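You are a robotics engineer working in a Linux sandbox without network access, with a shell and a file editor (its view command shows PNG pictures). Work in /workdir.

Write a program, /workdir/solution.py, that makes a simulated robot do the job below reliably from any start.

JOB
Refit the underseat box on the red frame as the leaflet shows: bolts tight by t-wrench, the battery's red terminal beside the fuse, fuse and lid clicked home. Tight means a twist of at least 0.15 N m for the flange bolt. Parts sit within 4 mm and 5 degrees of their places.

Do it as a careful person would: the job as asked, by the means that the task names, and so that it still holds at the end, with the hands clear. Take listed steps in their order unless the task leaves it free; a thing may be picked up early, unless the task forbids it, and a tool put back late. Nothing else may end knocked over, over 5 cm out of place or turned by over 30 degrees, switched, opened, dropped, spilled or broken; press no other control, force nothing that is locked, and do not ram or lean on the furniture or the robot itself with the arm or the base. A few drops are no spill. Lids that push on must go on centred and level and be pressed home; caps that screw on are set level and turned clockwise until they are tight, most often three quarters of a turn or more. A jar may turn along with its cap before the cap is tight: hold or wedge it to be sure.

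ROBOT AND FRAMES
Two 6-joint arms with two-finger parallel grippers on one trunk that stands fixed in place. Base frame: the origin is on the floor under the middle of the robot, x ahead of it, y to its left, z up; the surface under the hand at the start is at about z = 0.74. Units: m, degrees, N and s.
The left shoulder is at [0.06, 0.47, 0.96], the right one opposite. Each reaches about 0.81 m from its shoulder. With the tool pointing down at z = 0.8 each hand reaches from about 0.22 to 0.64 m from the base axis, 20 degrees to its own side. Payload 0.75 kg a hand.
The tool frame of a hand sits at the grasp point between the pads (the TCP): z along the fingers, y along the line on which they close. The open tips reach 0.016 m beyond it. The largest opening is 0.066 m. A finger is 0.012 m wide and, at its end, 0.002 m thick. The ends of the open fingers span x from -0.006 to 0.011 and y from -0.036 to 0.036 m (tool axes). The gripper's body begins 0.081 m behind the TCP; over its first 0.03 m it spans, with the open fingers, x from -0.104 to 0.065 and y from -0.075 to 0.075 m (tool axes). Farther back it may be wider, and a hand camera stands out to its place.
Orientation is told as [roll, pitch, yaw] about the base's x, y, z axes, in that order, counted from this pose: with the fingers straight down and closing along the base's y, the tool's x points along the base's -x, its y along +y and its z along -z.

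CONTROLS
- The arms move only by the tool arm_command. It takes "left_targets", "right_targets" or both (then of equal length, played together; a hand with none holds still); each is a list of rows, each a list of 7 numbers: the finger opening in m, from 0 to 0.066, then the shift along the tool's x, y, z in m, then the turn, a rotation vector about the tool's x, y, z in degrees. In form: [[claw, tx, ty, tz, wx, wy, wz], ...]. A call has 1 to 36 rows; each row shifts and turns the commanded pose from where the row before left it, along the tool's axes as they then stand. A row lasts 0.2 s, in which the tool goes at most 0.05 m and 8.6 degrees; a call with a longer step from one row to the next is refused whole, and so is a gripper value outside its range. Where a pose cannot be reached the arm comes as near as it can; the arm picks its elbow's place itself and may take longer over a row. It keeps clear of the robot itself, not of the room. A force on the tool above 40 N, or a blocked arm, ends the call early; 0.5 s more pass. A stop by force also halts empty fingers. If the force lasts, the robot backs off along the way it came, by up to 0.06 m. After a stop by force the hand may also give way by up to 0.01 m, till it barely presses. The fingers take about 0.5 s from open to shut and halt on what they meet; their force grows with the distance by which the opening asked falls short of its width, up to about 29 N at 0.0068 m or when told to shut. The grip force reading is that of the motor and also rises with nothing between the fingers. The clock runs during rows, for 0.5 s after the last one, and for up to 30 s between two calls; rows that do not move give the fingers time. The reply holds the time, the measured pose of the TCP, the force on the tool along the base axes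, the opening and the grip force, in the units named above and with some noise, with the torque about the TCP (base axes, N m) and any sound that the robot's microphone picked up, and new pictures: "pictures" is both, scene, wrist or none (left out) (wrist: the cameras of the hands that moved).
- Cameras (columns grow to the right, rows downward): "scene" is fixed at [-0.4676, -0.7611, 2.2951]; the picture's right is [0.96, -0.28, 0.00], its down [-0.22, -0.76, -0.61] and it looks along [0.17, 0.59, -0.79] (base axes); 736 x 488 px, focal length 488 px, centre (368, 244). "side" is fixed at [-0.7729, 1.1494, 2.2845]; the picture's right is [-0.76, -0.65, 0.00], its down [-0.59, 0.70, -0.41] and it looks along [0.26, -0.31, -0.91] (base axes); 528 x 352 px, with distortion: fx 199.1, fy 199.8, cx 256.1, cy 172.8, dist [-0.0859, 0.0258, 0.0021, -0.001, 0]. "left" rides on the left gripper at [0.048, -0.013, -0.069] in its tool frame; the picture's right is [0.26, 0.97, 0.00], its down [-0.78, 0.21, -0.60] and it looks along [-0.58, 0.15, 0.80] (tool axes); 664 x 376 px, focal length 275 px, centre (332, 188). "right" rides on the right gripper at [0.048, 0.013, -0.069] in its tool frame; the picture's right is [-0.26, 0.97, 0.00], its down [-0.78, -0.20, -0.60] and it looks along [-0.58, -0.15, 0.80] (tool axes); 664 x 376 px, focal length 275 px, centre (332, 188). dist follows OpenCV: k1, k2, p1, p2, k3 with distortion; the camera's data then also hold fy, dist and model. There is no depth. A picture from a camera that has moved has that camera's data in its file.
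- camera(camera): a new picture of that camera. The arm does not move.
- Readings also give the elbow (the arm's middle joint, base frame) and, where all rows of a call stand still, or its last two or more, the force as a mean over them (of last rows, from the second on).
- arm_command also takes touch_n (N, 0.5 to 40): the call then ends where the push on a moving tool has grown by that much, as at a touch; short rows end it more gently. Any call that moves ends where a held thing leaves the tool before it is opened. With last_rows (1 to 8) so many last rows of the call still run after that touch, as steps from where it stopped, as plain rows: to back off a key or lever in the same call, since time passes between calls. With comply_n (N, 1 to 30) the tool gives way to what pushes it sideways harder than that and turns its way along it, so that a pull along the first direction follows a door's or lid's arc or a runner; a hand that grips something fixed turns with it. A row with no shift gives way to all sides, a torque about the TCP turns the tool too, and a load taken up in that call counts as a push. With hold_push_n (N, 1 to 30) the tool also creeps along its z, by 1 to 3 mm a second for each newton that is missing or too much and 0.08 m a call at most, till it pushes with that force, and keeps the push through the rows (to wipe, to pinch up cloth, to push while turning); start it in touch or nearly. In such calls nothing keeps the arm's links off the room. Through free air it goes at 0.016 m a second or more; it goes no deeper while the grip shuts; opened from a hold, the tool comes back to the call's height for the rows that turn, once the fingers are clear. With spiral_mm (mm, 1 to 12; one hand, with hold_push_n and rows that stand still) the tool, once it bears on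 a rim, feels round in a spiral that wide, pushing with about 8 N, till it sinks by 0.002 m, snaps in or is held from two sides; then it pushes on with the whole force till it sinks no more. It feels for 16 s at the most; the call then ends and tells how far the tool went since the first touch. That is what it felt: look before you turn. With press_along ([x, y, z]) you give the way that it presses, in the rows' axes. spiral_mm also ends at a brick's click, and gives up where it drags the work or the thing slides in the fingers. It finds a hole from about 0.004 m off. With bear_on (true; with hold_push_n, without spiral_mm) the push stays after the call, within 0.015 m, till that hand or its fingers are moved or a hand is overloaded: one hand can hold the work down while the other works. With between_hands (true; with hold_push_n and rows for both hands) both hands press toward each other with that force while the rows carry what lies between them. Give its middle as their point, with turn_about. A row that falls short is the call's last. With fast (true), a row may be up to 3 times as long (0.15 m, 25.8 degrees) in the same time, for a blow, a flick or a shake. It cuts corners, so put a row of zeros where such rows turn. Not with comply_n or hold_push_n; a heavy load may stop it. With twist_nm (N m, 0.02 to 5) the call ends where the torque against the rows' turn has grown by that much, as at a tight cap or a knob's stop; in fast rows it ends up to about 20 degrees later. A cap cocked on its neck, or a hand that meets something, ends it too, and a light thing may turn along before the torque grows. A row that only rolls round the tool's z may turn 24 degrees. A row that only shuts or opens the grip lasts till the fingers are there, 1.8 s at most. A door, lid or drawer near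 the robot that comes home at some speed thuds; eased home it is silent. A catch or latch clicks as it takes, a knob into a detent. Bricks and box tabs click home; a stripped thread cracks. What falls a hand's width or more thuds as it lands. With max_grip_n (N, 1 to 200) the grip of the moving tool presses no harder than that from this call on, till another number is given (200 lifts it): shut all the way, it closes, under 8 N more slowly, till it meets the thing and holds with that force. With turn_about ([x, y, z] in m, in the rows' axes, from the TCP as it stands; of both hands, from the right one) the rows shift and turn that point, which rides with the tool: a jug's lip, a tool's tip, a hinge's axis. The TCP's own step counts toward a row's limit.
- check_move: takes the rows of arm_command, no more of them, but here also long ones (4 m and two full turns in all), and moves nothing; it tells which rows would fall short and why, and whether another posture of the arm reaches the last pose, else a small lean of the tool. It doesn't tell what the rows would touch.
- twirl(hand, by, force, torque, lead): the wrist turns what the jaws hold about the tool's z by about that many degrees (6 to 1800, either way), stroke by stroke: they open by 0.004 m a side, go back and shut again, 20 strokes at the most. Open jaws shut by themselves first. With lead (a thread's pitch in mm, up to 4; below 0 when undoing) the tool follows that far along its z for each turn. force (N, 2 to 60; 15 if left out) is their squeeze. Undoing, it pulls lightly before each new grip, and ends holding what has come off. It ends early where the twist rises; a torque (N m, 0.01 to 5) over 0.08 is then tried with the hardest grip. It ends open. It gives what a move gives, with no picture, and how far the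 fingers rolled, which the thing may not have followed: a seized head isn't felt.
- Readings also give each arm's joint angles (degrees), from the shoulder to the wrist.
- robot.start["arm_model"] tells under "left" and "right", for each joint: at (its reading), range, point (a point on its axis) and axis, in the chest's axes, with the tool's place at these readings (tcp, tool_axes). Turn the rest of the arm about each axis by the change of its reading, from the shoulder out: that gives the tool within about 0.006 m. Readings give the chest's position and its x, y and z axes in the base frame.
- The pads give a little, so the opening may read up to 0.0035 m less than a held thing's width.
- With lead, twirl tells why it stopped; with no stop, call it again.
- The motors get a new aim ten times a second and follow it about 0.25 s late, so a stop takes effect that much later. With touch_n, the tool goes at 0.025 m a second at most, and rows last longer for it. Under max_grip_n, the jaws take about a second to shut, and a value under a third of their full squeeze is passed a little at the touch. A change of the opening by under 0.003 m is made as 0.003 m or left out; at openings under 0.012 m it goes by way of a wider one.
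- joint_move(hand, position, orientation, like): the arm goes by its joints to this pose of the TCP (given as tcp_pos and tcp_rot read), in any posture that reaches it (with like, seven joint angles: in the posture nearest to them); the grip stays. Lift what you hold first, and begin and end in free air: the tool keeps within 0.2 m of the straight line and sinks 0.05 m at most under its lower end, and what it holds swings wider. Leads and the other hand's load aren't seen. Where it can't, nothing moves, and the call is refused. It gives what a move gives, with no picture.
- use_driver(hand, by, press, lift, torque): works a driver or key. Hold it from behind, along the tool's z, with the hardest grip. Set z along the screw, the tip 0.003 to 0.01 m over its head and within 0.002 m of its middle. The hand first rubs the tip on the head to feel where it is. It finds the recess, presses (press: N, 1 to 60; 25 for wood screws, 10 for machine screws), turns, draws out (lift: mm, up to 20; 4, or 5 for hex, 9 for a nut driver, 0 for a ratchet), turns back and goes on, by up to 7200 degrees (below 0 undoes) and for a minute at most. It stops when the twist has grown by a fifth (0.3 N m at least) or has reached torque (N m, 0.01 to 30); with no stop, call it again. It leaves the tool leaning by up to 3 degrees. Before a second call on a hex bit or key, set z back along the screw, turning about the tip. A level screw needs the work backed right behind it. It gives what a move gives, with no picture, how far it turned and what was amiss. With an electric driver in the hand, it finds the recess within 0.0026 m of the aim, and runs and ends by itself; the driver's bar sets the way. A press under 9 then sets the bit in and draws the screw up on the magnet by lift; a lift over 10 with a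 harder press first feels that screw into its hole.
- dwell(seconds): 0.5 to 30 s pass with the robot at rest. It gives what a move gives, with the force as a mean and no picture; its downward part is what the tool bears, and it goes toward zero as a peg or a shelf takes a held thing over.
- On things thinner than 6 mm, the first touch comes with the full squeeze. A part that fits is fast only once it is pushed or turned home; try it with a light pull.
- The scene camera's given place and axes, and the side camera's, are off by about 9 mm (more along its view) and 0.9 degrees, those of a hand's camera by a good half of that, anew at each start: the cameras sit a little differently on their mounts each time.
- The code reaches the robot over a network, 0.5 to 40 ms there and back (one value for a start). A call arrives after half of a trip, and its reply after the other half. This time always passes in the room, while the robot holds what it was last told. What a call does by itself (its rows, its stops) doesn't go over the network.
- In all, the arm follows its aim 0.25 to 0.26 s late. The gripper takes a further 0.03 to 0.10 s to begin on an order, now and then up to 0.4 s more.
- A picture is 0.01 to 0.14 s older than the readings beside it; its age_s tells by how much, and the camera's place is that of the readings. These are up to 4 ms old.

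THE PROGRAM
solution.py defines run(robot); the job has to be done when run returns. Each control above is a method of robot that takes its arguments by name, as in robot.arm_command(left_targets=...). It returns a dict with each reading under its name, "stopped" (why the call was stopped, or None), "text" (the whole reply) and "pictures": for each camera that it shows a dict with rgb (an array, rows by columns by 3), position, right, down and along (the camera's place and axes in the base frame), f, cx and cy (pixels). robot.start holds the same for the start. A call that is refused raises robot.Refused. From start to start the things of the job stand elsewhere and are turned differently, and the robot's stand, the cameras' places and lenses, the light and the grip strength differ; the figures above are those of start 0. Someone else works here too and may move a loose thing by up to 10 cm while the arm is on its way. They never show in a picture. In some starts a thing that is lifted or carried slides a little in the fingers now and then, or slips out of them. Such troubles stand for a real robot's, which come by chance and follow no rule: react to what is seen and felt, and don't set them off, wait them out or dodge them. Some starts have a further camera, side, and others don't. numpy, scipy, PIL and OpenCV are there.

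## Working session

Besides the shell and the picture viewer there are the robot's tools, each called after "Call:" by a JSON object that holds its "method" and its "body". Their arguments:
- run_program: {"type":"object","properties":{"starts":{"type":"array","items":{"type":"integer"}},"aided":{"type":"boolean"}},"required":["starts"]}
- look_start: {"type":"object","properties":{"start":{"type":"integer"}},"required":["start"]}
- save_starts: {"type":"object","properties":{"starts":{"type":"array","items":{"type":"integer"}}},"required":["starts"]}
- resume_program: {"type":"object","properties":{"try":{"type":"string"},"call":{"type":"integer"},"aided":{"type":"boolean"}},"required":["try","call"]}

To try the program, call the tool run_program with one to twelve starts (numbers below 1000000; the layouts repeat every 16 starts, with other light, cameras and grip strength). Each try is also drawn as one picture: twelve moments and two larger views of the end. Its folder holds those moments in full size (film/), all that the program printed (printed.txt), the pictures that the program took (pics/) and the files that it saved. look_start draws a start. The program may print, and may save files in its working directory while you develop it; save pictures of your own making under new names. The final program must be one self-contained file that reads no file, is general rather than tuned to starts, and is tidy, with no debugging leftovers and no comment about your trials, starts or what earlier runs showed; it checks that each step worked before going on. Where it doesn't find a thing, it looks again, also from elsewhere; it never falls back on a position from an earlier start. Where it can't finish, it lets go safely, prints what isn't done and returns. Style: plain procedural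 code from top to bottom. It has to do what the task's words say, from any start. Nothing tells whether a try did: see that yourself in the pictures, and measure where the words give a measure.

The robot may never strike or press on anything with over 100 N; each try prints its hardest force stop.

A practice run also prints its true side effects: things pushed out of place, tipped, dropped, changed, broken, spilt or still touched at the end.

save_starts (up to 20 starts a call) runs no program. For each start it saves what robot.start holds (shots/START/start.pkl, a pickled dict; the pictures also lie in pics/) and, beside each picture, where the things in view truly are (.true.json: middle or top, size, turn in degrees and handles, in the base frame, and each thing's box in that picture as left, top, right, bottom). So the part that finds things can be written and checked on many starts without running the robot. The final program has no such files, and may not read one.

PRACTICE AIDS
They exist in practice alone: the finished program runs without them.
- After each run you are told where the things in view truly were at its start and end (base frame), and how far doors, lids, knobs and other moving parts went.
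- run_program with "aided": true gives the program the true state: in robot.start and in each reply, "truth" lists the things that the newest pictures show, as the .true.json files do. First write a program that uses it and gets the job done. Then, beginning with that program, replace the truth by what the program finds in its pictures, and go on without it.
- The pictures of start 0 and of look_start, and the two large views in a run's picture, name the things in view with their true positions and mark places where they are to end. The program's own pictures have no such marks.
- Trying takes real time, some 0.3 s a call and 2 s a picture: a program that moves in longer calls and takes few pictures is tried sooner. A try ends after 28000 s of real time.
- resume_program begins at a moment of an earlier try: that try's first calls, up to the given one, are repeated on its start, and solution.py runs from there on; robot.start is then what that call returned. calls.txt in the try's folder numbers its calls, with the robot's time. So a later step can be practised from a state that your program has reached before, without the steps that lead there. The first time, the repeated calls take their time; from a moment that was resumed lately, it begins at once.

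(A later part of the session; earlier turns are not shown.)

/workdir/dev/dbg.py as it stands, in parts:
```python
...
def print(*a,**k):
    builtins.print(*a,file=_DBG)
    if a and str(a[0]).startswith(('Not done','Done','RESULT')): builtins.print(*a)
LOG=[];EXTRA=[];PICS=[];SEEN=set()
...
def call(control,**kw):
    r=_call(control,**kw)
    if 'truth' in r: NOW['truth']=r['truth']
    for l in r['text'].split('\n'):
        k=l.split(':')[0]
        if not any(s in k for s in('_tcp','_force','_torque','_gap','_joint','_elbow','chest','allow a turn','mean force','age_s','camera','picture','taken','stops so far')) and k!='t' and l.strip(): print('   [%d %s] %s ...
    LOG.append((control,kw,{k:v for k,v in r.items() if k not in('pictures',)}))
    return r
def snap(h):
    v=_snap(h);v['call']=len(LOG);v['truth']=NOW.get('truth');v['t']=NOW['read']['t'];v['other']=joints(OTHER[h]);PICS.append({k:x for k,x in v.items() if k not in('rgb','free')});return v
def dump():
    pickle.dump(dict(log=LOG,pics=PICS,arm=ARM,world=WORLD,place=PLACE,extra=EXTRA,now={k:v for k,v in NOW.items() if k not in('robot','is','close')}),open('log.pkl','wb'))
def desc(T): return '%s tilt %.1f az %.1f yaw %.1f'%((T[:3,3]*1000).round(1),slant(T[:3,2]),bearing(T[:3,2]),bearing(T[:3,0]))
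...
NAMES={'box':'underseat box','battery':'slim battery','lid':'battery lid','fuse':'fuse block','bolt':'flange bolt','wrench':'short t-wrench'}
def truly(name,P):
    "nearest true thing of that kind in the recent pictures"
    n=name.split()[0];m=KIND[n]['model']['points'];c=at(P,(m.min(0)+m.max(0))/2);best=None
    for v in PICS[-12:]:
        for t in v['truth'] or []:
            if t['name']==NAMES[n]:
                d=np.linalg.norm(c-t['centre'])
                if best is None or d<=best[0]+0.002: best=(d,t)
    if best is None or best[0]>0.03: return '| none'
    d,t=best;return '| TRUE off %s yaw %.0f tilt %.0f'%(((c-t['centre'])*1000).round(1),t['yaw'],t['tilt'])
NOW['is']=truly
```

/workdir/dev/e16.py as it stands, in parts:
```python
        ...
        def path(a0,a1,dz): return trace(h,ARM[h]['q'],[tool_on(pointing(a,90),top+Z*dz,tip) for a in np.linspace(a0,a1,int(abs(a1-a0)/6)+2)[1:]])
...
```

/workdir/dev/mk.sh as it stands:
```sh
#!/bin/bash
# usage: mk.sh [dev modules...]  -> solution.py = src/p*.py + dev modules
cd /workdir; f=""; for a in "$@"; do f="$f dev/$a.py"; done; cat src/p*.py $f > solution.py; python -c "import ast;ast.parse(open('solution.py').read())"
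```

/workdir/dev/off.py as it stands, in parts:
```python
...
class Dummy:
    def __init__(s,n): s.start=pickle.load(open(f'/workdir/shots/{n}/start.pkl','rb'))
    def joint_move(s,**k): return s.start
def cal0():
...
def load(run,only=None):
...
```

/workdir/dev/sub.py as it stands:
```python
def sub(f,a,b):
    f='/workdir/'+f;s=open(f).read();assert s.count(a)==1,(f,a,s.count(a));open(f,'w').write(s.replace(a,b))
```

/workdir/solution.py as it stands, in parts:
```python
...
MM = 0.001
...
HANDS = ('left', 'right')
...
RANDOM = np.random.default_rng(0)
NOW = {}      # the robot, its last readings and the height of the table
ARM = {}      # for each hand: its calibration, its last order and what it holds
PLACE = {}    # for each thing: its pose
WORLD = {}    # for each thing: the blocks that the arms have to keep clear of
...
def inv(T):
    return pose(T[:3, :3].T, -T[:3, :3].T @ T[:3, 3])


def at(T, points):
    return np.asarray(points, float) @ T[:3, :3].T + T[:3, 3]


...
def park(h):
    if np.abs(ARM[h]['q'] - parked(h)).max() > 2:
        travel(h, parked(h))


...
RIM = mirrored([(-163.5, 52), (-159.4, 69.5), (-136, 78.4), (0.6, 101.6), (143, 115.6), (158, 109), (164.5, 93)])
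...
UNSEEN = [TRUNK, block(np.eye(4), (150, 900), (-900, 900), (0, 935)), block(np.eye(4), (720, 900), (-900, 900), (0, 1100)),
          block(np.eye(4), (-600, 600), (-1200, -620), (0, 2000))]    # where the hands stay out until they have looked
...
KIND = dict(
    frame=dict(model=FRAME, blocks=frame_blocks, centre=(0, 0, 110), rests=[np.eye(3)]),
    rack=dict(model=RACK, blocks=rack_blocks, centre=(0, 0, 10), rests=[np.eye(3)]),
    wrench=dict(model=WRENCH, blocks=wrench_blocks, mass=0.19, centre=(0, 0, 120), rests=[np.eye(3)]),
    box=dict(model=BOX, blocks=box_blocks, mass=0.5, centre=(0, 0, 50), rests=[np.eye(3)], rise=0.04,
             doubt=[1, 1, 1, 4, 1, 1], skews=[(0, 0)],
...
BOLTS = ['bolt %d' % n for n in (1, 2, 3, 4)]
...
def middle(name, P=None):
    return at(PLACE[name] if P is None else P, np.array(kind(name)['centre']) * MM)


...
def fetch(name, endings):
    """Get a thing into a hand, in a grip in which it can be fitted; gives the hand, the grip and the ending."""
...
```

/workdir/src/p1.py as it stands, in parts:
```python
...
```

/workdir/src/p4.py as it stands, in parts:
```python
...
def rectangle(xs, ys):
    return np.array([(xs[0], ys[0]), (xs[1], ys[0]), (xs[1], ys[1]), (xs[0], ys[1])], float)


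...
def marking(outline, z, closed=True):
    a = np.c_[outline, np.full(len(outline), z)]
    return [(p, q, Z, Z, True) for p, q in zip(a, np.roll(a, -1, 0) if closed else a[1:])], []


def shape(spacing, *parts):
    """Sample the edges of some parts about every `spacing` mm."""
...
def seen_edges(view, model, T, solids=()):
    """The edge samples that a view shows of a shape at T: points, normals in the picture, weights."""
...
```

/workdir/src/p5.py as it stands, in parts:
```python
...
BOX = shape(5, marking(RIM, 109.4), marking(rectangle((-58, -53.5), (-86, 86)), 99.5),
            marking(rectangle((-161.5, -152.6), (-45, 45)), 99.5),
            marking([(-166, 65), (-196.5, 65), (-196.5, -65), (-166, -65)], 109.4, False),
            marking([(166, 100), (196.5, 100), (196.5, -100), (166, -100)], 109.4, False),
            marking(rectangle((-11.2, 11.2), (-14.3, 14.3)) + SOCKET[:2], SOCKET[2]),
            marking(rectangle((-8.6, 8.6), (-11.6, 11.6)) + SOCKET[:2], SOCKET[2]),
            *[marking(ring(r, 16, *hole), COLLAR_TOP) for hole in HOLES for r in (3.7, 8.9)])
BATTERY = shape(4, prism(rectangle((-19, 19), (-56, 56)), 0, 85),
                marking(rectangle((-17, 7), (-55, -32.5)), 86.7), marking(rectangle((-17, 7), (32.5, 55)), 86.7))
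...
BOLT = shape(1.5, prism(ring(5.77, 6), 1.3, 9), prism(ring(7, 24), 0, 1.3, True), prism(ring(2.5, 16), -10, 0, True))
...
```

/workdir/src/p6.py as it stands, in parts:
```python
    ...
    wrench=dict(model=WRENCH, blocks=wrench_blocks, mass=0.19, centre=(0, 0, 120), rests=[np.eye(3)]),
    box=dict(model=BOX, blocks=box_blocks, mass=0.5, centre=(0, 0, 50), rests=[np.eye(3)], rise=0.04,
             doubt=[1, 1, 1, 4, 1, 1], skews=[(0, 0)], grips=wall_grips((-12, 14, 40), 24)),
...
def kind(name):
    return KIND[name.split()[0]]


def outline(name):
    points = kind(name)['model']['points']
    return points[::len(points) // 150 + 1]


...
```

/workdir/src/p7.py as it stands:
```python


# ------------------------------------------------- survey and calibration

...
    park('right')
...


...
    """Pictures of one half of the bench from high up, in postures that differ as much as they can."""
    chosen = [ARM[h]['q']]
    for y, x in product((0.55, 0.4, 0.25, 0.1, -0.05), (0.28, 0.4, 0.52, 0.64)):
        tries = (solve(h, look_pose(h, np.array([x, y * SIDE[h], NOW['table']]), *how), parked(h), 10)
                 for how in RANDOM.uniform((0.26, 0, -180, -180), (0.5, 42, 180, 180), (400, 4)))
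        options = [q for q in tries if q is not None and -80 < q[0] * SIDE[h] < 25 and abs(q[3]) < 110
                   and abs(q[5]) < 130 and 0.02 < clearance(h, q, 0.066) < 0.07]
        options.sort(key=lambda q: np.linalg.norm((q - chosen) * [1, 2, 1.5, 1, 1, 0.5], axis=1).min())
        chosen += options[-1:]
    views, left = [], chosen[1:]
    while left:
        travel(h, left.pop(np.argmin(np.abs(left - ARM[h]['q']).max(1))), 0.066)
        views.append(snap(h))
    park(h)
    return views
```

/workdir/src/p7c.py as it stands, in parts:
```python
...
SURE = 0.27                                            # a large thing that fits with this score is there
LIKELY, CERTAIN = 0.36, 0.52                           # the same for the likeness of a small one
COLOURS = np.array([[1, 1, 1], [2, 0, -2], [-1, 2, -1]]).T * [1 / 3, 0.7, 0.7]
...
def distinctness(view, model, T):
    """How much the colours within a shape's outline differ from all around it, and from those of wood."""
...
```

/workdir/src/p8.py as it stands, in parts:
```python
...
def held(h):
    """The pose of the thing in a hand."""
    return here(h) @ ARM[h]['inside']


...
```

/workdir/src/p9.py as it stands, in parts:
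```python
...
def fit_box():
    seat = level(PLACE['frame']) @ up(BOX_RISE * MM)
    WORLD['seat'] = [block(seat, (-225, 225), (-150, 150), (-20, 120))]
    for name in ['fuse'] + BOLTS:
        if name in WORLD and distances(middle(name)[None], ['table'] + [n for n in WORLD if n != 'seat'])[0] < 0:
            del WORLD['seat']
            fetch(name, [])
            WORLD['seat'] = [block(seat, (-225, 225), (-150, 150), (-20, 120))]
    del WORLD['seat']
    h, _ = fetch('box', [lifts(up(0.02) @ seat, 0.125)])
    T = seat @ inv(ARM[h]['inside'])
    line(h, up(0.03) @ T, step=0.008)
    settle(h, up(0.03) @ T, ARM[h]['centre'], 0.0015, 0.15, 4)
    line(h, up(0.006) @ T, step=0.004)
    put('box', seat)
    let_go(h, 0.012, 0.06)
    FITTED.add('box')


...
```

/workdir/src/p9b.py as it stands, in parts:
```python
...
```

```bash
    """Spin the wrench by its shaft, stroke by stroke, until it slips in the fingers."""
    point = PLACE['wrench'][:3, 3]
    see_bar(h)
    for stroke in range(40):
        line(h, beside(PLACE['wrench'], bearing(goal(h)[:3, 2]), *SHAFT[h]))
        swing(h, point, high, 0.026)
        learn(h)
        grip(h, 0)
        swing(h, point, low)
        gap = opening(h)  # DBG
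        turned = see_bar(h)
        print('   stroke', stroke, round(turned), round(high - low), gap)  # DBG
        if turned < 0.75 * (high - low):
            return
    raise Failed('the bolt does not seat')


def pull_bar(h, azimuth, low):
    """Take the wrench along its bar and turn it toward `low`; tells if the twist came to be enough."""
    point = PLACE['wrench'][:3, 3]
    T = beside(PLACE['wrench'], azimuth, *BAR)
    swing(h, point, azimuth, 0.066)
    line(h, up(SHAFT[h][0] - BAR[0]) @ T)
    line(h, T, step=0.01)
    learn(h)
    settle(h, T, tolerance=0.001, lever=0.05, tries=3)
    if not 0.006 < grip(h, 0) < 0.012:
        raise Failed('the fingers missed the bar')
    ran = swing(h, point, low, twist_nm=TWIST)
    print('   pulled', ran, round(azimuth - bearing(here(h)[:3, 2])), round(azimuth - low), opening(h), NOW['read'][h + '_ft_torque'])  # DBG
    follow(h, [joints(h)], 0.066)
    line(h, beside(PLACE['wrench'], bearing(goal(h)[:3, 2]), SHAFT[h][0], BAR[1]), step=0.01)
    line(h, beside(PLACE['wrench'], bearing(goal(h)[:3, 2]), *SHAFT[h]))
    see_bar(h)
    return not ran


def lift_wrench(h, azimuth):
    """Take the wrench by its shaft and lift it off the bolt."""
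    swing(h, PLACE['wrench'][:3, 3], azimuth, 0.026)
    learn(h)
    settle(h, beside(PLACE['wrench'], azimuth, *SHAFT[h]), tolerance=0.001, lever=0.05, tries=3)
    grasp_shaft(h)
    line(h, up(0.035) @ goal(h), step=0.005)


def tighten(n):
    """Run the n-th bolt down with the wrench, and tighten it by the bar."""
    name = BOLTS[n]
    h = 'left' if PLACE[name][1, 3] > PLACE['box'][1, 3] else 'right'
    get_wrench(h)
    top = at(PLACE[name], 0.009 * Z)
    low, high = sweep(h, top - 0.009 * Z, *SHAFT[h])
    bar_low, bar_high = sweep(h, top - 0.01 * Z, *BAR)
    print('   sweep', low, high, bar_low, bar_high)  # DBG
    bar_low, bar_high = max(low, bar_low), min(high, bar_high)
    go_above(h, over(h, top, min(high, (low + high) / 2 + 40)), 0.03)
    check_wrench(h)
    engage(h, top, low, high)
    run_down(h, low, high)
    top = at(PLACE['box'], np.r_[HOLES[n], COLLAR_TOP + 9] * MM) * Z + top * [1, 1, 0]
    put('wrench', pose(PLACE['wrench'][:3, :3], top - 0.0075 * Z))
    for attempt in range(8):
        azimuth = bar_low + (bearing(PLACE['wrench'][:3, 0]) - bar_low) % 180
        if not bar_low + 35 < azimuth < bar_high:
            turn = -60 if azimuth - 60 > bar_low + 35 else 60
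            lift_wrench(h, (low + high - turn) / 2)
            swing(h, top, (low + high + turn) / 2)
            engage(h, top, (low + high + turn) / 2 - 12, (low + high + turn) / 2 + 4)
            see_bar(h)
        elif pull_bar(h, azimuth, max(bar_low, azimuth - 60)):
            lift_wrench(h, (low + high) / 2)
            return
    raise Failed('the %s does not get tight' % name)


def return_wrench():
    h = 'left' if PLACE['stand'][1, 3] > 0 else 'right'
    get_wrench(h)
    point = at(PLACE['stand'], STAND_FLOOR * MM * Z)
    T = over(h, point, best_azimuth(h, point))
    go_above(h, T, 0.07)
    check_wrench(h)
    P = over(h, point, bearing(T[:3, 2])) @ ARM[h]['inside']
    T = enter(h, P, (STAND_TOP - STAND_FLOOR) * MM, 0.008, 0.0016, 0.1, check_wrench)
    line(h, up(0.001) @ T, step=0.006)
    print('   in stand', desc(inv(P) @ held(h)), NOW['spy'](h))  # DBG
    leave_wrench(h)
    W = see_wrench([snap(h)], P, [1, 1, 2, 1.5, 1.5, 3])
    if W[2, 3] > point[2] + 0.01:
        raise Failed('the wrench does not stand in its stand')
E
cat > src/p9b.py <<'E'


# ------------------------------------------------------------------ the job

def recover():
    """After a mishap: put down what is held, or note where it was lost, and get the hands clear."""
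    for h in HANDS:
        name = ARM[h]['thing']
        if name and opening(h) < 0.0015:
            PLACE[name] = up(NOW['table'] - held(h)[2, 3]) @ held(h)
            hold(h)
        elif name and name != 'wrench':
            line(h, up(0.03) @ goal(h), step=0.008)
            places = rest_places(name, held(h)[:3, 3])
            put_down(h, places[ways_on(h, [], places, 0).argmin()])
        if not ARM[h]['thing']:
            grip(h, min(opening(h) + 0.012, 0.066))
            park(h)


STEPS = [('finding the things', explore, ()), ('the box on the frame', fit_box, ()),
         ('lining up the box', line_up_box, ()),
         *[('starting %s' % name, start_bolt, (n,)) for n, name in enumerate(BOLTS)],
         *[('tightening %s' % name, tighten, (n,)) for n, name in enumerate(BOLTS)],
         ('the wrench back in its stand', return_wrench, ()),
         ('the battery', fit_battery, ()), ('the fuse', fit_fuse, ()), ('the lid', fit_lid, ())]


def do(step, arguments):
    """Do a step, trying again after a mishap; tells if it got done."""
    for attempt in range(5):
        NOW['chance'] = attempt
        try:
            if attempt:
                recover()
            step(*arguments)
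            return True
        except (Failed, NOW['robot'].Refused) as trouble:
            print('Trouble:', trouble)
    return False


def run(robot):
    begin(robot)
    left = list(STEPS)
    while left and do(*left[0][1:]):
        left.pop(0)
    do(recover, ())
    print('Not done: ' + ', '.join(what for what, _, _ in left) if left else 'Done.')
E
python - <<'E'
exec(open('/workdir/dev/sub.py').read())
sub('src/p1.py',"keep clear of\n","keep clear of\nFITTED = set()    # the things that are in their places\n")
sub('src/p7.py','''def survey(h):
    """Pictures of one half''','''def survey():
    park('right')
    return survey_half('left') + survey_half('right')


def survey_half(h):
    """Pictures of one half''')
sub('src/p7.py',"and 0.02 < clearance(h, q, 0.066) < 0.07]","and 0.02 < clearance(h, q, 0.066) < 0.07]")
E
grep -n "lifts(" src/p6.py
```

```text
98:def lifts(P, height):
125:                    + [effort(h, name, lifts(P, kind(name)['rise']), grip, grip['gap']) for P in places])
152:            total = bound + effort(h, name, lifts(S, kind(name)['rise']), grip, grip['gap'])
```

```bash
cd /workdir; python - <<'E'
exec(open('/workdir/dev/sub.py').read())
sub('src/p7.py','''    park('right')
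    return survey_half('left') + survey_half('right')
''','''    for h in HANDS[::-1]:
        park(h)
    WORLD['unseen'] = UNSEEN
    views = survey_half('left') + survey_half('right')
    del WORLD['unseen']
    return views
''')
s=open('src/p9.py').read()
a=s.index("    WORLD['seat'] = [block");b=s.index("    h, _ = fetch('box'")
s=s[:a]+'''    for name in ['fuse'] + BOLTS:
        if name in WORLD and cv2.pointPolygonTest(np.float32(RIM), at(inv(seat), middle(name))[:2] / MM, True) > -45:
            fetch(name, [])
'''+s[b:]
open('src/p9.py','w').write(s)
sub('src/p9b.py','''    for h in HANDS:
        name = ARM[h]['thing']
''','''    for name in ('unseen', 'astray'):
        WORLD.pop(name, None)
    for h in HANDS:
        name = ARM[h]['thing']
''')
s=open('dev/dbg.py').read()
a=s.index("def truly(");
s=s[:a]+'''def truly(name,P):
    "nearest true thing of that kind in the recent pictures"
    n=name.split()[0];m=KIND[n]['model']['points'];c=at(P,(m.min(0)+m.max(0))/2)
    for v in PICS[::-1][:12]:
        L=[(np.linalg.norm(c-t['centre']),i,t) for i,t in enumerate(v['truth'] or []) if t['name']==NAMES[n]]
        if L and min(L)[0]<0.03:
            t=min(L)[2];return '| TRUE off %s yaw %.0f tilt %.0f'%(((c-t['centre'])*1000).round(1),t['yaw'],t['tilt'])
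    return '| none'
def spy(h):
    if 'truth' not in NOW: return ''
    snap(h);return truly(ARM[h]['thing'],held(h))
NOW['is']=truly;NOW['spy']=spy
import glob,os
BASE=[0];STOP=[99]
_do=do
def state(): return dict(arm=ARM,world=WORLD,place=PLACE,fitted=FITTED,now={k:v for k,v in NOW.items() if k not in('robot','is','spy')},random=RANDOM.bit_generator.state)
def do(step,arguments):
    k=next((i for i,s in enumerate(STEPS) if s[1:]==(step,arguments)),-1)
    if k>=STOP[0]: return False
    if k>=0:
        call('dwell',seconds=0.5)
        pickle.dump(dict(state(),k=k,calls=BASE[0]+len(LOG)),open('ck_%02d.pkl'%k,'wb'))
    print('== step',k,STEPS[k][0] if k>=0 else 'end','call',BASE[0]+len(LOG),'t',NOW['read']['t'],'cpu %.0f'%time.process_time(),'pics',len(PICS),time.strftime('%H:%M:%S'))
    def traced(*a):
        try: step(*a)
        except Failed: print(''.join(traceback.format_exc().splitlines(True)[3::2][:0]),[f.name for f in traceback.extract_tb(sys.exc_info()[2])]);raise
    return _do(traced,arguments)
import sys
_run,_begin=run,begin
def resume(robot):
    for f in sorted(glob.glob('/workdir/runs/*/ck_*.pkl'),key=os.path.getmtime)[::-1]:
        D=pickle.load(open(f,'rb'));r=D['now']['read']
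        if abs(r['t']-robot.start['t'])<0.35 and np.abs(np.subtract(r['left_tcp_pos'],robot.start['left_tcp_pos'])).max()<0.002:
            ARM.update(D['arm']);WORLD.update(D['world']);PLACE.update(D['place']);FITTED.update(D['fitted']);NOW.update(D['now']);RANDOM.bit_generator.state=D['random']
            NOW.update(robot=robot,read=robot.start);cv2.setNumThreads(1);BASE[0]=D['calls'];print('resumed',f);return D['k']
    raise RuntimeError('no checkpoint at %s'%robot.start['t'])
def run(robot):
    try:
        if robot.start['t']==0: return _run(robot)
        left=STEPS[resume(robot):]
        while left and do(*left[0][1:]): left.pop(0)
        do(recover,())
        print('Not done: '+left[0][0] if left else 'Done.')
    except BaseException: print(traceback.format_exc());raise
    finally:
        print('RESULT t',NOW['read']['t'],'cpu %.0f'%time.process_time(),'calls',len(LOG),'pics',len(PICS),'troubles',TROUBLES);dump()
'''
s=s.replace("not in('robot','is','close')","not in('robot','is','spy')").replace("""    if a and str(a[0]).startswith(('Not done','Done','RESULT')): builtins.print(*a)""","""    if a and str(a[0]).startswith(('Not done','Done','RESULT')): builtins.print(*[str(x)[:600] for x in a])
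    if a and a[0]=='Trouble:': TROUBLES.append(str(a[1])[:70])""").replace("LOG=[];","TROUBLES=[];LOG=[];").replace("print('   [%d %s] %s'%(len(LOG)+1,","print('   [%d %s] %s'%(BASE[0]+len(LOG)+1,")
open('dev/dbg.py','w').write(s)
E
echo "STOP[0]=4" > dev/stop.py; dev/mk.sh dbg stop; python -m pyflakes solution.py 2>/dev/null | head
```

```text
(no output)
```

Call:
{"method": "run_program", "body": {"starts": [0,7], "aided": true}}

```text
start 0: the program ran to its end; ended at 550 s after 253 calls; force stops 0; side effects: none; picture: runs/040_start0/film.png
truly, at the start (base frame, m): underseat box middle [0.55, -0.319, 0.795], turned -29.0 degrees; slim battery middle [0.544, 0.352, 0.787], turned -114.0 degrees; flange bolt middle [0.442, 0.474, 0.747], turned -140.0 degrees; flange bolt middle [0.388, 0.484, 0.755], turned -108.0 degrees; flange bolt middle [0.429, 0.415, 0.747], turned 37.0 degrees; fuse block middle [0.307, 0.223, 0.748], turned -166.0 degrees; battery lid middle [0.597, 0.506, 0.749], turned 169.0 degrees; short t-wrench middle [0.395, 0.54, 0.83], turned 0.0 degrees; leaflet middle [0.794, 0.387, 0.873], turned -88.0 degrees
truly, at the end (base frame, m): underseat box middle [0.399, -0.272, 0.795], turned 0.0 degrees; slim battery middle [0.544, 0.352, 0.787], turned -114.0 degrees; fuse block middle [0.307, 0.223, 0.748], turned -166.0 degrees; battery lid middle [0.597, 0.506, 0.749], turned 169.0 degrees; lid middle [0.243, -0.661, 1.121], turned 177.0 degrees; spray can middle [0.243, -0.661, 1.037], turned 177.0 degrees; coolant bottle middle [0.382, -0.657, 1.059], turned 176.0 degrees; short t-wrench middle [0.395, 0.54, 0.83], turned 0.0 degrees; motor oil bottle middle [0.094, -0.655, 1.059], turned -180.0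 degrees; motor oil bottle middle [-0.044, -0.655, 1.059], turned 177.0 degrees
Not done: the box on the frame, lining up the box, starting bolt 1, starting bolt 2, starting bolt 3, starting bolt 4, tightening bolt 1, tightening bolt 2, tightening bolt 3, tightening bolt 4, the wrench back in its stand, the battery, the fuse, the lid
RESULT t 549.6 cpu 142 calls 253 pics 82 troubles ['the right arm was stopped in row 10 (right hand): the arm was blocked;', 'the right arm was stopped in row 10 (right hand): the arm was blocked;', 'the right arm was stopped in row 13 (right hand): the arm was blocked;', 'the right arm was stopped in row 6 (right hand): the arm was blocked; ', 'the right arm was stopped in row 10 (right hand): the arm was blocked;']

start 7: the program ran to its end; ended at 549 s after 247 calls; force stops 3, the hardest at 40 N; side effects: none; picture: runs/040_start7/film.png
truly, at the start (base frame, m): underseat box middle [0.606, -0.415, 0.795], turned -7.0 degrees; slim battery middle [0.605, 0.231, 0.787], turned -91.0 degrees; flange bolt middle [0.369, 0.386, 0.755], turned 167.0 degrees; flange bolt middle [0.322, 0.339, 0.747], turned 51.0 degrees; flange bolt middle [0.431, 0.241, 0.747], turned 139.0 degrees; flange bolt middle [0.523, 0.297, 0.747], turned 129.0 degrees; fuse block middle [0.424, 0.314, 0.753], turned 0.0 degrees; battery lid middle [0.617, 0.357, 0.749], turned -1.0 degrees; short t-wrench middle [0.395, 0.44, 0.83], turned 0.0 degrees
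truly, at the end (base frame, m): underseat box middle [0.625, -0.358, 0.795], turned 0.0 degrees; slim battery middle [0.605, 0.231, 0.787], turned -91.0 degrees; flange bolt middle [0.369, 0.386, 0.755], turned 167.0 degrees; flange bolt middle [0.322, 0.339, 0.747], turned 51.0 degrees; flange bolt middle [0.431, 0.241, 0.747], turned 139.0 degrees; flange bolt middle [0.523, 0.297, 0.747], turned 129.0 degrees; fuse block middle [0.424, 0.314, 0.753], turned 0.0 degrees; battery lid middle [0.617, 0.357, 0.749], turned -1.0 degrees; short t-wrench middle [0.395, 0.44, 0.83], turned 0.0 degrees; lid middle [0.243, -0.761, 1.121], turned 177.0 degrees; spray can middle [0.243, -0.761, 1.037], turned 177.0 degrees; coolant bottle middle [0.382, -0.757, 1.059], turned 176.0 degrees; lid middle [0.382, -0.757, 1.163], turned 176.0 degrees; motor oil bottle middle [0.094, -0.755, 1.059], turned -180.0 degrees; lid middle [0.094, -0.755, 1.163], turned -180.0 degrees
Not done: the box on the frame, lining up the box, starting bolt 1, starting bolt 2, starting bolt 3, starting bolt 4, tightening bolt 1, tightening bolt 2, tightening bolt 3, tightening bolt 4, the wrench back in its stand, the battery, the fuse, the lid
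RESULT t 549.2 cpu 143 calls 247 pics 86 troubles ['the right arm was stopped in row 4 (right hand): the force on the tool', 'the right arm was stopped in row 6 (right hand): the arm was blocked; ', 'the right arm was stopped in row 3 (right hand): the force on the tool', 'the right arm was stopped in row 4 (right hand): the force on the tool', 'the right arm was stopped in row 6 (right hand): the arm was blocked; ']
```

```bash
cd /workdir; grep -v settle runs/040_start0/debug.txt | cut -c1-250 | head -80; echo; grep -v settle runs/040_start7/debug.txt | cut -c1-250 | head -70
```

```text
== step 0 finding the things call 3 t 2.5 cpu 0 pics 0 05:58:15
   found frame [495.6  50.1 741. ] tilt 0.2 az 58.9 yaw -90.3 0.41
   found box [ 549.8 -319.5  739.8] tilt 0.2 az 63.9 yaw -28.9 0.49
   found battery [544.5 351.9 740.3] tilt 0.1 az -124.7 yaw -114.4 0.46
   found lid [597.4 506.1 740.4] tilt 0.0 az 124.9 yaw 169.6 0.42
   found rack [385.6 395.  740. ] tilt 0.0 az 120.1 yaw 0.1 0.45
   found wrench [395.5 539.9 747.6] tilt 0.1 az 87.7 yaw -180.0 0.36
   speck fuse [308. 222. 751.] [291.  218.8 747.1] tilt 86.8 az 14.5 yaw -12.1 0.69 | TRUE off [ 0.5 -0.   0. ] yaw -166 tilt 87
   speck bolt 1 [441. 477. 749.] [442.4 474.4 747.4] tilt 101.1 az 159.3 yaw -92.1 0.56 | TRUE off [0.8 0.2 0.5] yaw -140 tilt 106
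   speck bolt 1 [411. 298. 749.] [400.1 287.5 747.3] tilt 106.0 az 0.1 yaw 115.7 0.0 | none
   speck bolt 1 [ 250. -538.  749.] [ 251.6 -536.8  746.4] tilt 63.9 az 82.1 yaw 112.5 0.23 | none
   speck bolt 1 [ 480. -592.  749.] [ 471.7 -586.1  746.5] tilt 99.9 az 88.9 yaw -81.5 0.24 | none
   speck bolt 1 [387. 483. 749.] [388.5 483.3 755.2] tilt 101.0 az -107.5 yaw 77.5 0.48 | TRUE off [ 0.7 -0.2  0.3] yaw -108 tilt 100
   speck bolt 1 [ 630. -365.  749.] [ 630.5 -363.4  749.7] tilt 60.5 az 163.1 yaw -165.9 0.27 | none
   speck bolt 1 [434. 414. 749.] [430.4 415.2 747. ] tilt 104.1 az -28.2 yaw 82.8 0.5 | TRUE off [1.  0.4 0.1] yaw 37 tilt 106
   speck bolt 1 [357. 327. 749.] [362.1 338.3 748.9] tilt 173.6 az 13.2 yaw -142.0 0 | TRUE off [-0.9 14.3 -5.6] yaw 79 tilt 92
   speck bolt 1 [362. 495. 749.] [362.9 493.9 749.6] tilt 173.7 az -173.6 yaw -57.5 0 | TRUE off [-25.1  10.   -4.9] yaw -108 tilt 100
   speck bolt 1 [391. 492. 749.] [388.6 483.2 755.1] tilt 101.0 az -108.4 yaw 77.7 0.5 | TRUE off [ 0.8 -0.3  0.2] yaw -108 tilt 100
   speck bolt 1 [424. 420. 749.] [430.4 415.2 747. ] tilt 104.2 az -28.8 yaw 82.4 0.48 | TRUE off [1.  0.4 0.1] yaw 37 tilt 106
   speck bolt 1 [364. 326. 749.] [363.6 324.1 754.6] tilt 95.3 az 2.9 yaw -151.9 0.43 | TRUE off [ 0.1  0.1 -0.3] yaw 79 tilt 92
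   speck bolt 1 [388. 433. 749.] [398.9 426.5 767.8] tilt 99.1 az 0.3 yaw -176.6 0.27 | none
   speck bolt 1 [ 590. -340.  749.] [ 599.7 -339.4  750.1] tilt 108.6 az -114.3 yaw 5.5 0.28 | none
   speck bolt 1 [416. 499. 749.] [408.5 497.1 745.9] tilt 63.1 az -82.8 yaw -51.3 0 | TRUE off [20.4 13.6 -9.3] yaw -108 tilt 100
   speck bolt 1 [ 482. -608.  749.] [ 482.9 -607.2  749.1] tilt 177.8 az -149.2 yaw -160.6 0.31 | none
   speck bolt 1 [ 462. -206.  749.] [ 472.3 -196.9  750.6] tilt 97.7 az -109.4 yaw 71.7 0 | none
   speck bolt 1 [ 572. -330.  749.] [ 571.  -341.   751.2] tilt 94.7 az 59.1 yaw -103.0 0.28 | none
   speck bolt 1 [385. 324. 749.] [388.5 320.2 768.9] tilt 104.5 az 167.0 yaw -80.9 0.13 | TRUE off [26.  -3.9 14. ] yaw 79 tilt 92
   speck bolt 1 [358. 292. 749.] [361.1 296.2 748.9] tilt 176.2 az 26.4 yaw -125.1 0 | TRUE off [ -1.9 -27.8  -5.6] yaw 79 tilt 92
   speck bolt 1 [388. 398. 749.] [399.7 391.6 768.1] tilt 101.0 az -5.9 yaw 178.0 0.22 | none
   speck bolt 1 [633. 533. 749.] [644.3 526.7 749.8] tilt 103.9 az 162.9 yaw -86.2 0.09 | none
   speck bolt 1 [618. 469. 749.] [623.2 478.5 749.2] tilt 100.5 az 170.5 yaw -14.3 0.14 | none
   speck bolt 1 [ 616. -357.  749.] [ 625.1 -364.2  752.7] tilt 178.4 az -56.8 yaw -87.3 0.25 | none
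   speck bolt 1 [397. 309. 749.] [400.9 300.5 767.6] tilt 59.9 az -1.5 yaw 26.4 0.19 | none
   speck bolt 1 [378. 309. 749.] [374.2 314.5 755.8] tilt 98.7 az 179.9 yaw 0.6 0 | TRUE off [11.7 -9.5  0.9] yaw 79 tilt 92
   speck bolt 1 [429. 651. 749.] [433.2 650.3 746.4] tilt 65.0 az -73.3 yaw -40.3 0.21 | none
   speck bolt 1 [600. 539. 749.] [599.4 533.  750.2] tilt 104.8 az -10.5 yaw 102.8 0.23 | none
   speck bolt 1 [ 248. -504.  749.] [ 240.  -513.   749.5] tilt 176.5 az -149.6 yaw -109.3 0.15 | none
   speck bolt 1 [586. 473. 749.] [588.  482.4 750.6] tilt 103.6 az 172.8 yaw -74.3 0.25 | none
   speck bolt 1 [ 240. -321.  749.] [ 246.9 -321.9  747. ] tilt 106.4 az -5.0 yaw 110.6 0.27 | none
== step 1 the box on the frame call 137 t 306.0 cpu 92 pics 62 06:01:25
   see box [ 549.8 -319.4  740. ] tilt 0.7 az 55.0 yaw -28.5 0.49 | none
   pre box right [ 516.5 -413.9  838.8] tilt 159.6 az 135.6 yaw -32.7 [-0.1  0.4 -0. ] 0.41 | none
   hold box [-0.6 -0.4 -1. ] tilt 2.4 az 148.8 yaw 2.0 0.53 0.0038 | none
   [149 arm_command] stopped in row 10 (right hand): the arm was blocked; the commanded pose is now the measured one
 ['traced', 'fit_box', 'fetch', 'go_above', 'travel', 'follow', 'send']
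Trouble: the right arm was stopped in row 10 (right hand): the arm was blocked; the commanded pose is now the measured one
   put down box [ 401.1 -271.8  740. ] tilt 0.0 az 0.0 yaw 0.0
   see box [ 404.2 -272.8  739.3] tilt 0.2 az 71.9 yaw -0.1 0.52 | none
   pre box right [ 426.5 -373.1  834.1] tilt 149.7 az 166.8 yaw 176.8 [ 1.3  0.5 -0.1] 0.59 | none
   hold box [-0.5 -0.9  0.3] tilt 2.3 az 116.6 yaw 2.5 0.64 0.0038 | none
   [171 arm_command] stopped in row 10 (right hand): the arm was blocked; the commanded pose is now the measured one
 ['traced', 'fit_box', 'fetch', 'go_above', 'travel', 'follow', 'send']
Trouble: the right arm was stopped in row 10 (right hand): the arm was blocked; the commanded pose is now the measured one
   put down box [ 401.1 -271.8  740. ] tilt 0.0 az 0.0 yaw 0.0
   see box [ 396.6 -274.9  739.3] tilt 0.0 az -148.6 yaw 0.1 0.49 | TRUE off [-4.5  2.   8.1] yaw 3 tilt 6
   pre box right [ 414.4 -375.3  836.4] tilt 149.7 az 166.6 yaw -2.9 [-0.4  2.   0.1] 0.4 | TRUE off [-4.8  4.4  8.2] yaw 3 tilt 6
   hold box [-0.8 -1.1  0.4] tilt 1.7 az 141.4 yaw 2.9 0.64 0.0042 | none
   [197 arm_command] stopped in row 13 (right hand): the arm was blocked; the commanded pose is now the measured one
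 ['traced', 'fit_box', 'fetch', 'go_above', 'travel', 'follow', 'send']
Trouble: the right arm was stopped in row 13 (right hand): the arm was blocked; the commanded pose is now the measured one
   put down box [ 401.1 -271.8  740. ] tilt 0.0 az 0.0 yaw 0.0
   see box [ 395.3 -270.1  739.5] tilt 0.2 az 32.2 yaw -0.1 0.56 | TRUE off [ 3.6  8.  15.3] yaw 3 tilt 7
   pre box right [ 440.2 -373.   836.3] tilt 168.9 az 151.2 yaw 175.1 [1.  0.5 0.1] 0.54 | TRUE off [ 4.2  8.9 15.4] yaw 3 tilt 7
   hold box [0.2 0.3 0.4] tilt 1.7 az 94.4 yaw 1.3 0.75 0.0038 | none
   [222 arm_command] stopped in row 6 (right hand): the arm was blocked; the commanded pose is now the measured one
 ['traced', 'fit_box', 'fetch', 'go_above', 'travel', 'follow', 'send']
Trouble: the right arm was stopped in row 6 (right hand): the arm was blocked; the commanded pose is now the measured one
   put down box [ 401.1 -271.8  740. ] tilt 0.0 az 0.0 yaw 0.0
   see box [ 402.2 -272.6  739.6] tilt 0.0 az 100.6 yaw -1.5 0.47 | TRUE off [ 8.2  3.5 14.4] yaw 1 tilt 8
   pre box right [ 415.3 -373.   837.3] tilt 159.5 az 160.8 yaw -5.5 [-1.  1.  0.] 0.42 | TRUE off [ 7.   4.8 14.5] yaw 1 tilt 8
   hold box [-0.5 -1.1 -0. ] tilt 1.9 az 120.2 yaw 1.9 0.48 0.0038 | none
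   [244 arm_command] stopped in row 10 (right hand): the arm was blocked; the commanded pose is now the measured one
 ['traced', 'fit_box', 'fetch', 'go_above', 'travel', 'follow', 'send']
Trouble: the right arm was stopped in row 10 (right hand): the arm was blocked; the commanded pose is now the measured one
== step -1 end call 245 t 531.2 cpu 142 pics 82 06:03:36
   put down box [ 401.1 -271.8  740. ] tilt 0.0 az 0.0 yaw 0.0
Not done: the box on the frame, lining up the box, starting bolt 1, starting bolt 2, starting bolt 3, starting bolt 4, tightening bolt 1, tightening bolt 2, tightening bolt 3, tightening bolt 4, the wrench back in its stand, the battery, the fuse, th
RESULT t 549.6 cpu 142 calls 253 pics 82 troubles ['the right arm was stopped in row 10 (right hand): the arm was blocked;', 'the right arm was stopped in row 10 (right hand): the arm was blocked;', 'the right arm was stopped in row 13 (right hand): 

== step 0 finding the things call 3 t 2.5 cpu 0 pics 0 05:58:15
   found frame [494.9 -51.4 740.3] tilt 0.1 az 91.3 yaw -90.1 0.41
   found box [ 604.6 -416.5  739.6] tilt 0.3 az -41.4 yaw -7.2 0.47
   found battery [606.5 229.8 739.8] tilt 0.0 az 65.2 yaw -91.3 0.44
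   found lid [618.9 356.  740.1] tilt 0.1 az 1.2 yaw -0.8 0.41
   found rack [385.9 294.  740.2] tilt 0.0 az -130.8 yaw -0.0 0.45
   found wrench [396.7 439.3 747.3] tilt 0.2 az 81.0 yaw 179.9 0.39
   speck fuse [427. 313. 751.] [409.2 314.6 754.4] tilt 101.4 az -4.4 yaw -176.9 0.48 | TRUE off [ 1.8 -0.7 -1.9] yaw 0 tilt 106
   speck fuse [417. 315. 751.] [409.2 314.6 754.3] tilt 101.1 az -4.5 yaw -177.2 0.48 | TRUE off [ 1.9 -0.7 -2. ] yaw 0 tilt 106
   speck fuse [439. 312. 751.] [409.3 314.6 754.4] tilt 101.3 az -4.5 yaw -175.6 0.48 | TRUE off [ 1.9 -0.7 -2. ] yaw 0 tilt 106
   speck fuse [448. 312. 751.] [419.9 313.9 753.8] tilt 104.4 az -4.4 yaw 168.5 0.17 | TRUE off [12.3 -1.4 -3.4] yaw 0 tilt 106
   speck fuse [380. 217. 751.] [389.4 212.7 768.7] tilt 73.1 az 90.5 yaw 102.4 0.26 | none
   speck fuse [381. 335. 751.] [392.8 310.8 771.8] tilt 88.6 az 90.6 yaw -179.3 0.19 | none
   speck fuse [395. 316. 751.] [389.4 310.9 754.4] tilt 91.1 az 92.7 yaw -146.9 0 | none
   speck fuse [628. 370. 751.] [633.6 381.3 749.8] tilt 87.0 az -90.6 yaw -148.5 0 | none
   speck fuse [393. 217. 751.] [392.9 226.  781.9] tilt 176.5 az -175.0 yaw 179.7 0.22 | none
   speck fuse [393. 337. 751.] [391.7 332.3 747.8] tilt 2.1 az 48.4 yaw -0.5 0.21 | none
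   speck bolt 1 [327. 332. 749.] [323.  337.8 747.2] tilt 104.5 az -65.3 yaw 48.1 0.56 | TRUE off [ 0.8 -0.8  0.4] yaw 51 tilt 106
   speck bolt 1 [370. 394. 749.] [370.7 385.1 755.3] tilt 103.1 az 104.1 yaw -143.4 0.47 | TRUE off [ 1.8 -1.4  0.4] yaw 167 tilt 106
   speck bolt 1 [432. 243. 749.] [431.8 240.5 747.4] tilt 102.6 az 78.0 yaw -171.4 0.57 | TRUE off [ 0.7 -1.   0.5] yaw 139 tilt 106
   speck bolt 1 [ 627. -416.  749.] [ 633.5 -418.8  752.5] tilt 176.5 az -8.9 yaw -86.5 0.25 | none
   speck bolt 1 [420. 332. 749.] [416.5 334.1 747. ] tilt 97.8 az -179.4 yaw -7.4 0 | none
   speck bolt 1 [412. 194. 749.] [416.2 194.8 747.9] tilt 104.1 az -177.3 yaw -64.1 0 | none
   speck bolt 1 [525. 297. 749.] [524.9 296.3 746.8] tilt 105.3 az 67.0 yaw -177.3 0.55 | TRUE off [ 1.7 -1.2 -0.1] yaw 129 tilt 106
   speck bolt 1 [430. 234. 749.] [431.7 240.6 747.2] tilt 103.5 az 75.2 yaw -173.4 0.55 | TRUE off [ 0.6 -0.9  0.3] yaw 139 tilt 106
   speck bolt 1 [ 694. -429.  749.] [ 692.  -435.2  750.7] tilt 94.2 az 78.1 yaw -122.9 0.3 | none
   speck bolt 1 [358. 192. 749.] [368.6 188.9 746. ] tilt 61.0 az -89.1 yaw -60.2 0.23 | none
   speck bolt 1 [ 507. -460.  749.] [ 508.9 -460.5  750.9] tilt 99.7 az -97.4 yaw 90.6 0.28 | none
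   speck bolt 1 [414. 398. 749.] [416.4 390.8 746. ] tilt 65.2 az 0.5 yaw 35.9 0.2 | none
   speck bolt 1 [378. 210. 749.] [390.5 198.1 769. ] tilt 109.3 az 93.7 yaw -146.2 0.22 | none
   speck bolt 1 [ 647. -420.  749.] [ 658.1 -415.1  751.5] tilt 95.2 az 83.1 yaw -94.0 0.27 | none
   speck bolt 1 [ 248. -597.  749.] [ 240.  -597.4  747.8] tilt 101.1 az 89.8 yaw -86.2 0.19 | none
   speck bolt 1 [ 483. -647.  749.] [ 473.  -655.1  748.4] tilt 179.8 az -57.8 yaw -104.6 0.18 | none
   speck bolt 1 [ 248. -542.  749.] [ 246.2 -545.4  747.1] tilt 101.8 az 0.5 yaw -176.8 0.24 | none
   speck bolt 1 [ 641. -648.  749.] [ 629.7 -645.   746.8] tilt 63.9 az -87.2 yaw -54.8 0.24 | none
   speck bolt 1 [422. 475. 749.] [423.4 468.2 756.5] tilt 99.2 az -172.9 yaw -1.3 0.24 | none
   speck bolt 1 [ 684. -424.  749.] [ 694.3 -418.6  750.4] tilt 93.1 az -93.3 yaw 53.9 0.31 | none
   speck bolt 1 [ 680. -520.  749.] [ 691.2 -524.9  747. ] tilt 96.8 az -103.0 yaw 69.6 0 | none
   speck bolt 1 [ 244. -417.  749.] [ 246.4 -418.4  747.2] tilt 102.4 az -0.8 yaw 109.0 0.25 | none
   speck bolt 1 [585. 322. 749.] [592.8 321.  749.6] tilt 95.2 az 90.6 yaw -104.6 0.28 | none
   speck bolt 1 [369. 194. 749.] [361.8 188.5 747.7] tilt 98.8 az 90.1 yaw -165.9 0 | none
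   speck bolt 1 [387. 194. 749.] [395.9 188.4 746.1] tilt 97.5 az 90.2 yaw -80.0 0 | none
   speck bolt 1 [378. 195. 749.] [389.1 189.5 754.9] tilt 95.6 az -89.8 yaw 82.9 0.18 | none
   speck bolt 1 [ 592. -548.  749.] [ 594.8 -539.1  747.1] tilt 94.7 az -178.9 yaw -6.4 0.29 | none
   speck bolt 1 [ 474. -645.  749.] [ 473.  -654.9  747.9] tilt 176.4 az -121.9 yaw -179.3 0.16 | none
   speck bolt 1 [ 465. -642.  749.] [ 473.1 -654.8  748. ] tilt 177.0 az -125.4 yaw -178.8 0.15 | none
   speck bolt 1 [399. 344. 749.] [397.9 332.9 754.8] tilt 98.1 az -0.5 yaw -170.9 0 | none
== step 1 the box on the frame call 154 t 362.4 cpu 112 pics 70 06:02:01
   see box [ 604.7 -417.   739.1] tilt 0.2 az -0.4 yaw -7.0 0.54 | none
   pre box right [ 609.5 -518.6  836.5] tilt 175.5 az 79.8 yaw 167.4 [ 0.3  1.2 -0. ] 0.55 | none
   hold box [-0.9  0.4  0.8] tilt 2.5 az 101.2 yaw 0.1 0.67 0.0038 | none
   [168 arm_command] stopped in row 4 (right hand): the force on the tool passed its limit at 40 N (the readings are from after the stop); the commanded pose is now the measured one
 ['traced', 'fit_box', 'fetch', 'go_above', 'travel', 'follow', 'send']
Trouble: the right arm was stopped in row 4 (right hand): the force on the tool passed its limit at 40 N (the readings are from after the stop); the commanded pose is now the measured one
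   put down box [ 606.6 -374.   740. ] tilt 0.0 az 0.0 yaw 0.0
   see box [ 608.4 -377.8  739.4] tilt 0.1 az 89.9 yaw 0.9 0.54 | none
   pre box right [ 624.6 -477.5  837.2] tilt 169.1 az 18.8 yaw 174.5 [-0.3  0.  -0.1] 0.54 | none
   hold box [-0.1  0.9 -1.3] tilt 2.5 az 107.7 yaw -0.5 0.43 0.0038 | none
   [189 arm_command] stopped in row 6 (right hand): the arm was blocked; the commanded pose is now the measured one
 ['traced', 'fit_box', 'fetch', 'go_above', 'travel', 'follow', 'send']
Trouble: the right arm was stopped in row 6 (right hand): the arm was blocked; the commanded pose is now the measured one
   put down box [ 621.5 -359.1  740. ] tilt 0.0 az 0.0 yaw 0.0
   see box [ 623.3 -362.3  738.9] tilt 0.2 az -41.0 yaw 0.3 0.49 | TRUE off [15.5 17.5 10.7] yaw 1 tilt 7
   pre box right [ 664.8 -464.9  836.3] tilt 169.1 az 19.5 yaw 173.9 [-0.  -0.3 -0. ] 0.54 | TRUE off [15.7 17.3 10.6] yaw 1 tilt 7
   hold box [ 0.6  0.3 -0.2] tilt 1.7 az 88.7 yaw -0.5 0.61 0.0038 | none
   [210 arm_command] stopped in row 3 (right hand): the force on the tool passed its limit at 40 N (the readings are from after the stop); the commanded pose is now the measured one
 ['traced', 'fit_box', 'fetch', 'go_above', 'travel', 'follow', 'send']
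Trouble: the right arm was stopped in row 3 (right hand): the force on the tool passed its limit at 40 N (the readings are from after the stop); the commanded pose is now the measured one
   put down box [ 621.5 -359.1  740. ] tilt 0.0 az 0.0 yaw 0.0
   [214 arm_command] stopped in row 4 (right hand): the force on the tool passed its limit at 40 N (the readings are from after the stop); the commanded pose is now the measured one
```

View /workdir/runs/040_start0/film.png

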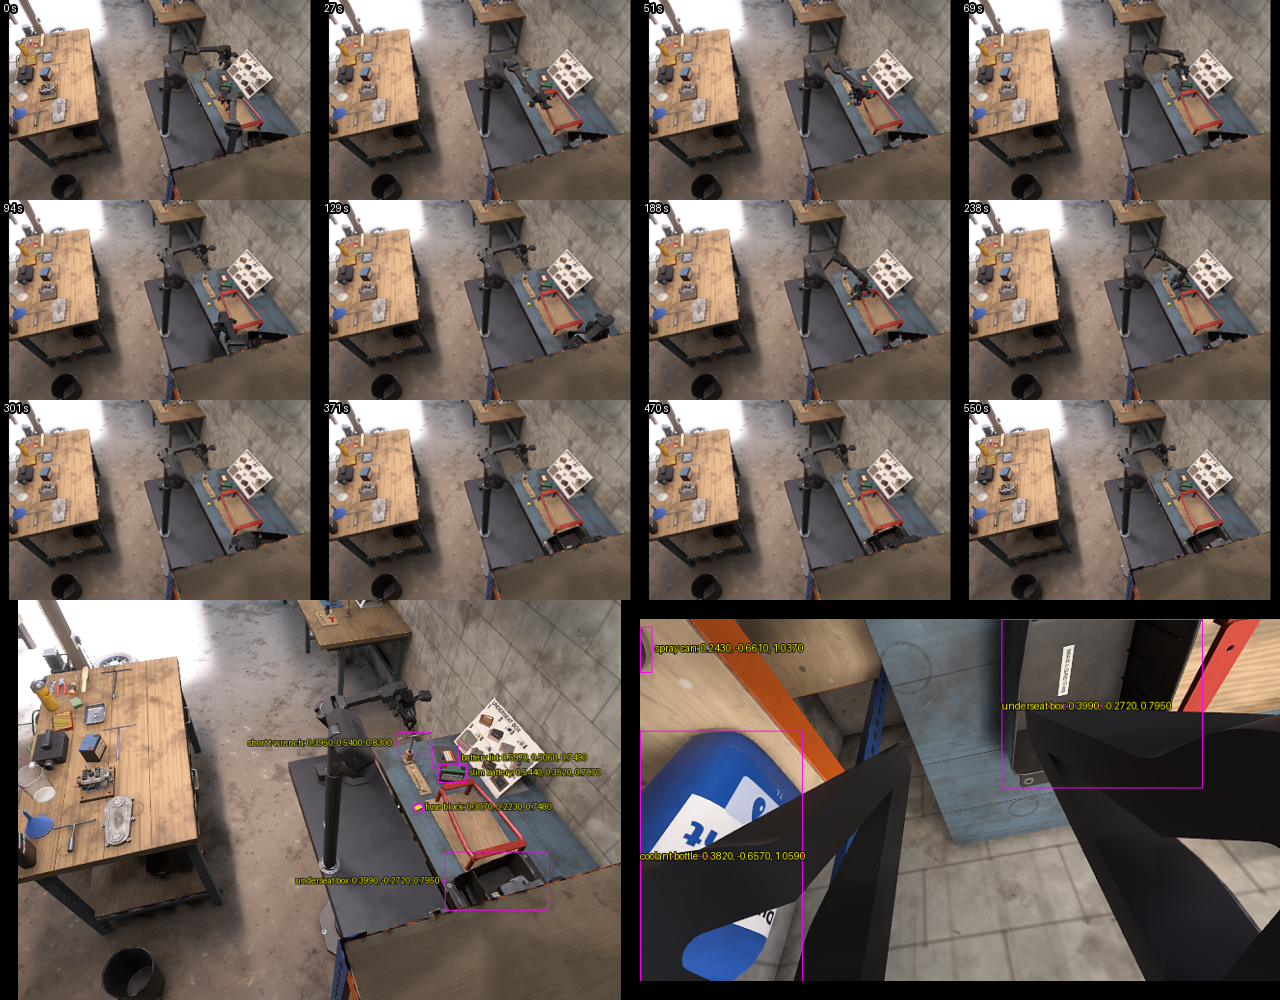

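```bash
cd /workdir; export OMP_NUM_THREADS=1; cat > tmp/t41.py <<'E'
exec(open('/workdir/dev/off.py').read())
D=[d for f in sorted(glob.glob('/workdir/tmp/ds_*.pkl')) for d in pickle.load(open(f,'rb'))]
D=[d for d in D if all(len(seen_edges(v,BOLT,d['P'])[0])>10 for v in d['views'])]
for tag in('far','near'):
    E=[d for d in D if d['tag']==tag and (d['d']<0.003 or d['d']>0.012)];y=np.array([d['d']<0.003 for d in E]);f=np.array([d['s']+np.mean([distinctness(v,BOLT,d['P']) for v in d['views']]) for d in E])
    print(tag,np.sort(f[y]).round(2),np.sort(f[~y])[::-1][:12].round(2))
E
sed -i 's/^    def joint_move(s,\*\*k): return s.start/    Refused=RuntimeError\n    def joint_move(s,**k): return s.start/' dev/off.py; python tmp/t41.py
```

```text
far [0.42 0.44 0.45 0.47 0.49 0.49 0.49 0.5  0.5  0.5  0.5  0.5  0.51 0.51 0.51 0.52 0.52 0.52 0.53 0.53 0.54 0.54 0.54 0.55 0.55 0.57 0.57 0.58 0.58 0.6  0.6  0.61 0.61 0.61 0.66 0.68 0.78 0.85 0.86] [0.42 0.38 0.37 0.37 0.36 0.36 0.35 0.35 0.34 0.34 0.33 0.33]
near [0.45 0.45 0.47 0.51 0.51 0.52 0.52 0.52 0.53 0.53 0.53 0.54 0.54 0.56 0.57 0.57 0.57 0.57 0.57 0.57 0.57 0.58 0.58 0.59 0.59 0.59 0.59 0.6  0.6  0.6  0.6  0.61 0.61 0.62 0.62 0.64 0.76 0.76 0.85] [0.46 0.38 0.37 0.35 0.33 0.33 0.33 0.32 0.32 0.32 0.31 0.31]
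```

```bash
cd /workdir; python - <<'E'
exec(open('/workdir/dev/sub.py').read())
sub('src/p7c.py',"0.36, 0.52 ","0.36, 0.45 ")
sub('src/p6.py',"""    points = kind(name)['model']['points']
    return points[::len(points) // 150 + 1]
""","""    points = kind(name).get('hull', kind(name)['model'])['points']
    return points[::len(points) // (500 if name == 'box' else 150) + 1]
""")
sub('src/p6.py',"box=dict(model=BOX, blocks","box=dict(model=BOX, hull=BOX_HULL, blocks")
sub('src/p5.py',"BATTERY = shape(","""BOX_HULL = shape(20, *[marking(RIM * (1 - (109.4 - z) * np.array([4, 7]) / 1e4), z) for z in (0, 20, 42, 64, 86, 109.4)],
                 marking(rectangle((-196.5, -166), (-65, 65)), 104), marking(rectangle((166, 196.5), (-100, 100)), 104))
BATTERY = shape(""")
E
dev/mk.sh dbg stop; sed -n 135,139p runs/040_start0/calls.txt
```

```text
135 304.4 s arm_command
136 304.4 s camera
137 306.0 s dwell
138 309.7 s arm_command
139 309.7 s camera
```

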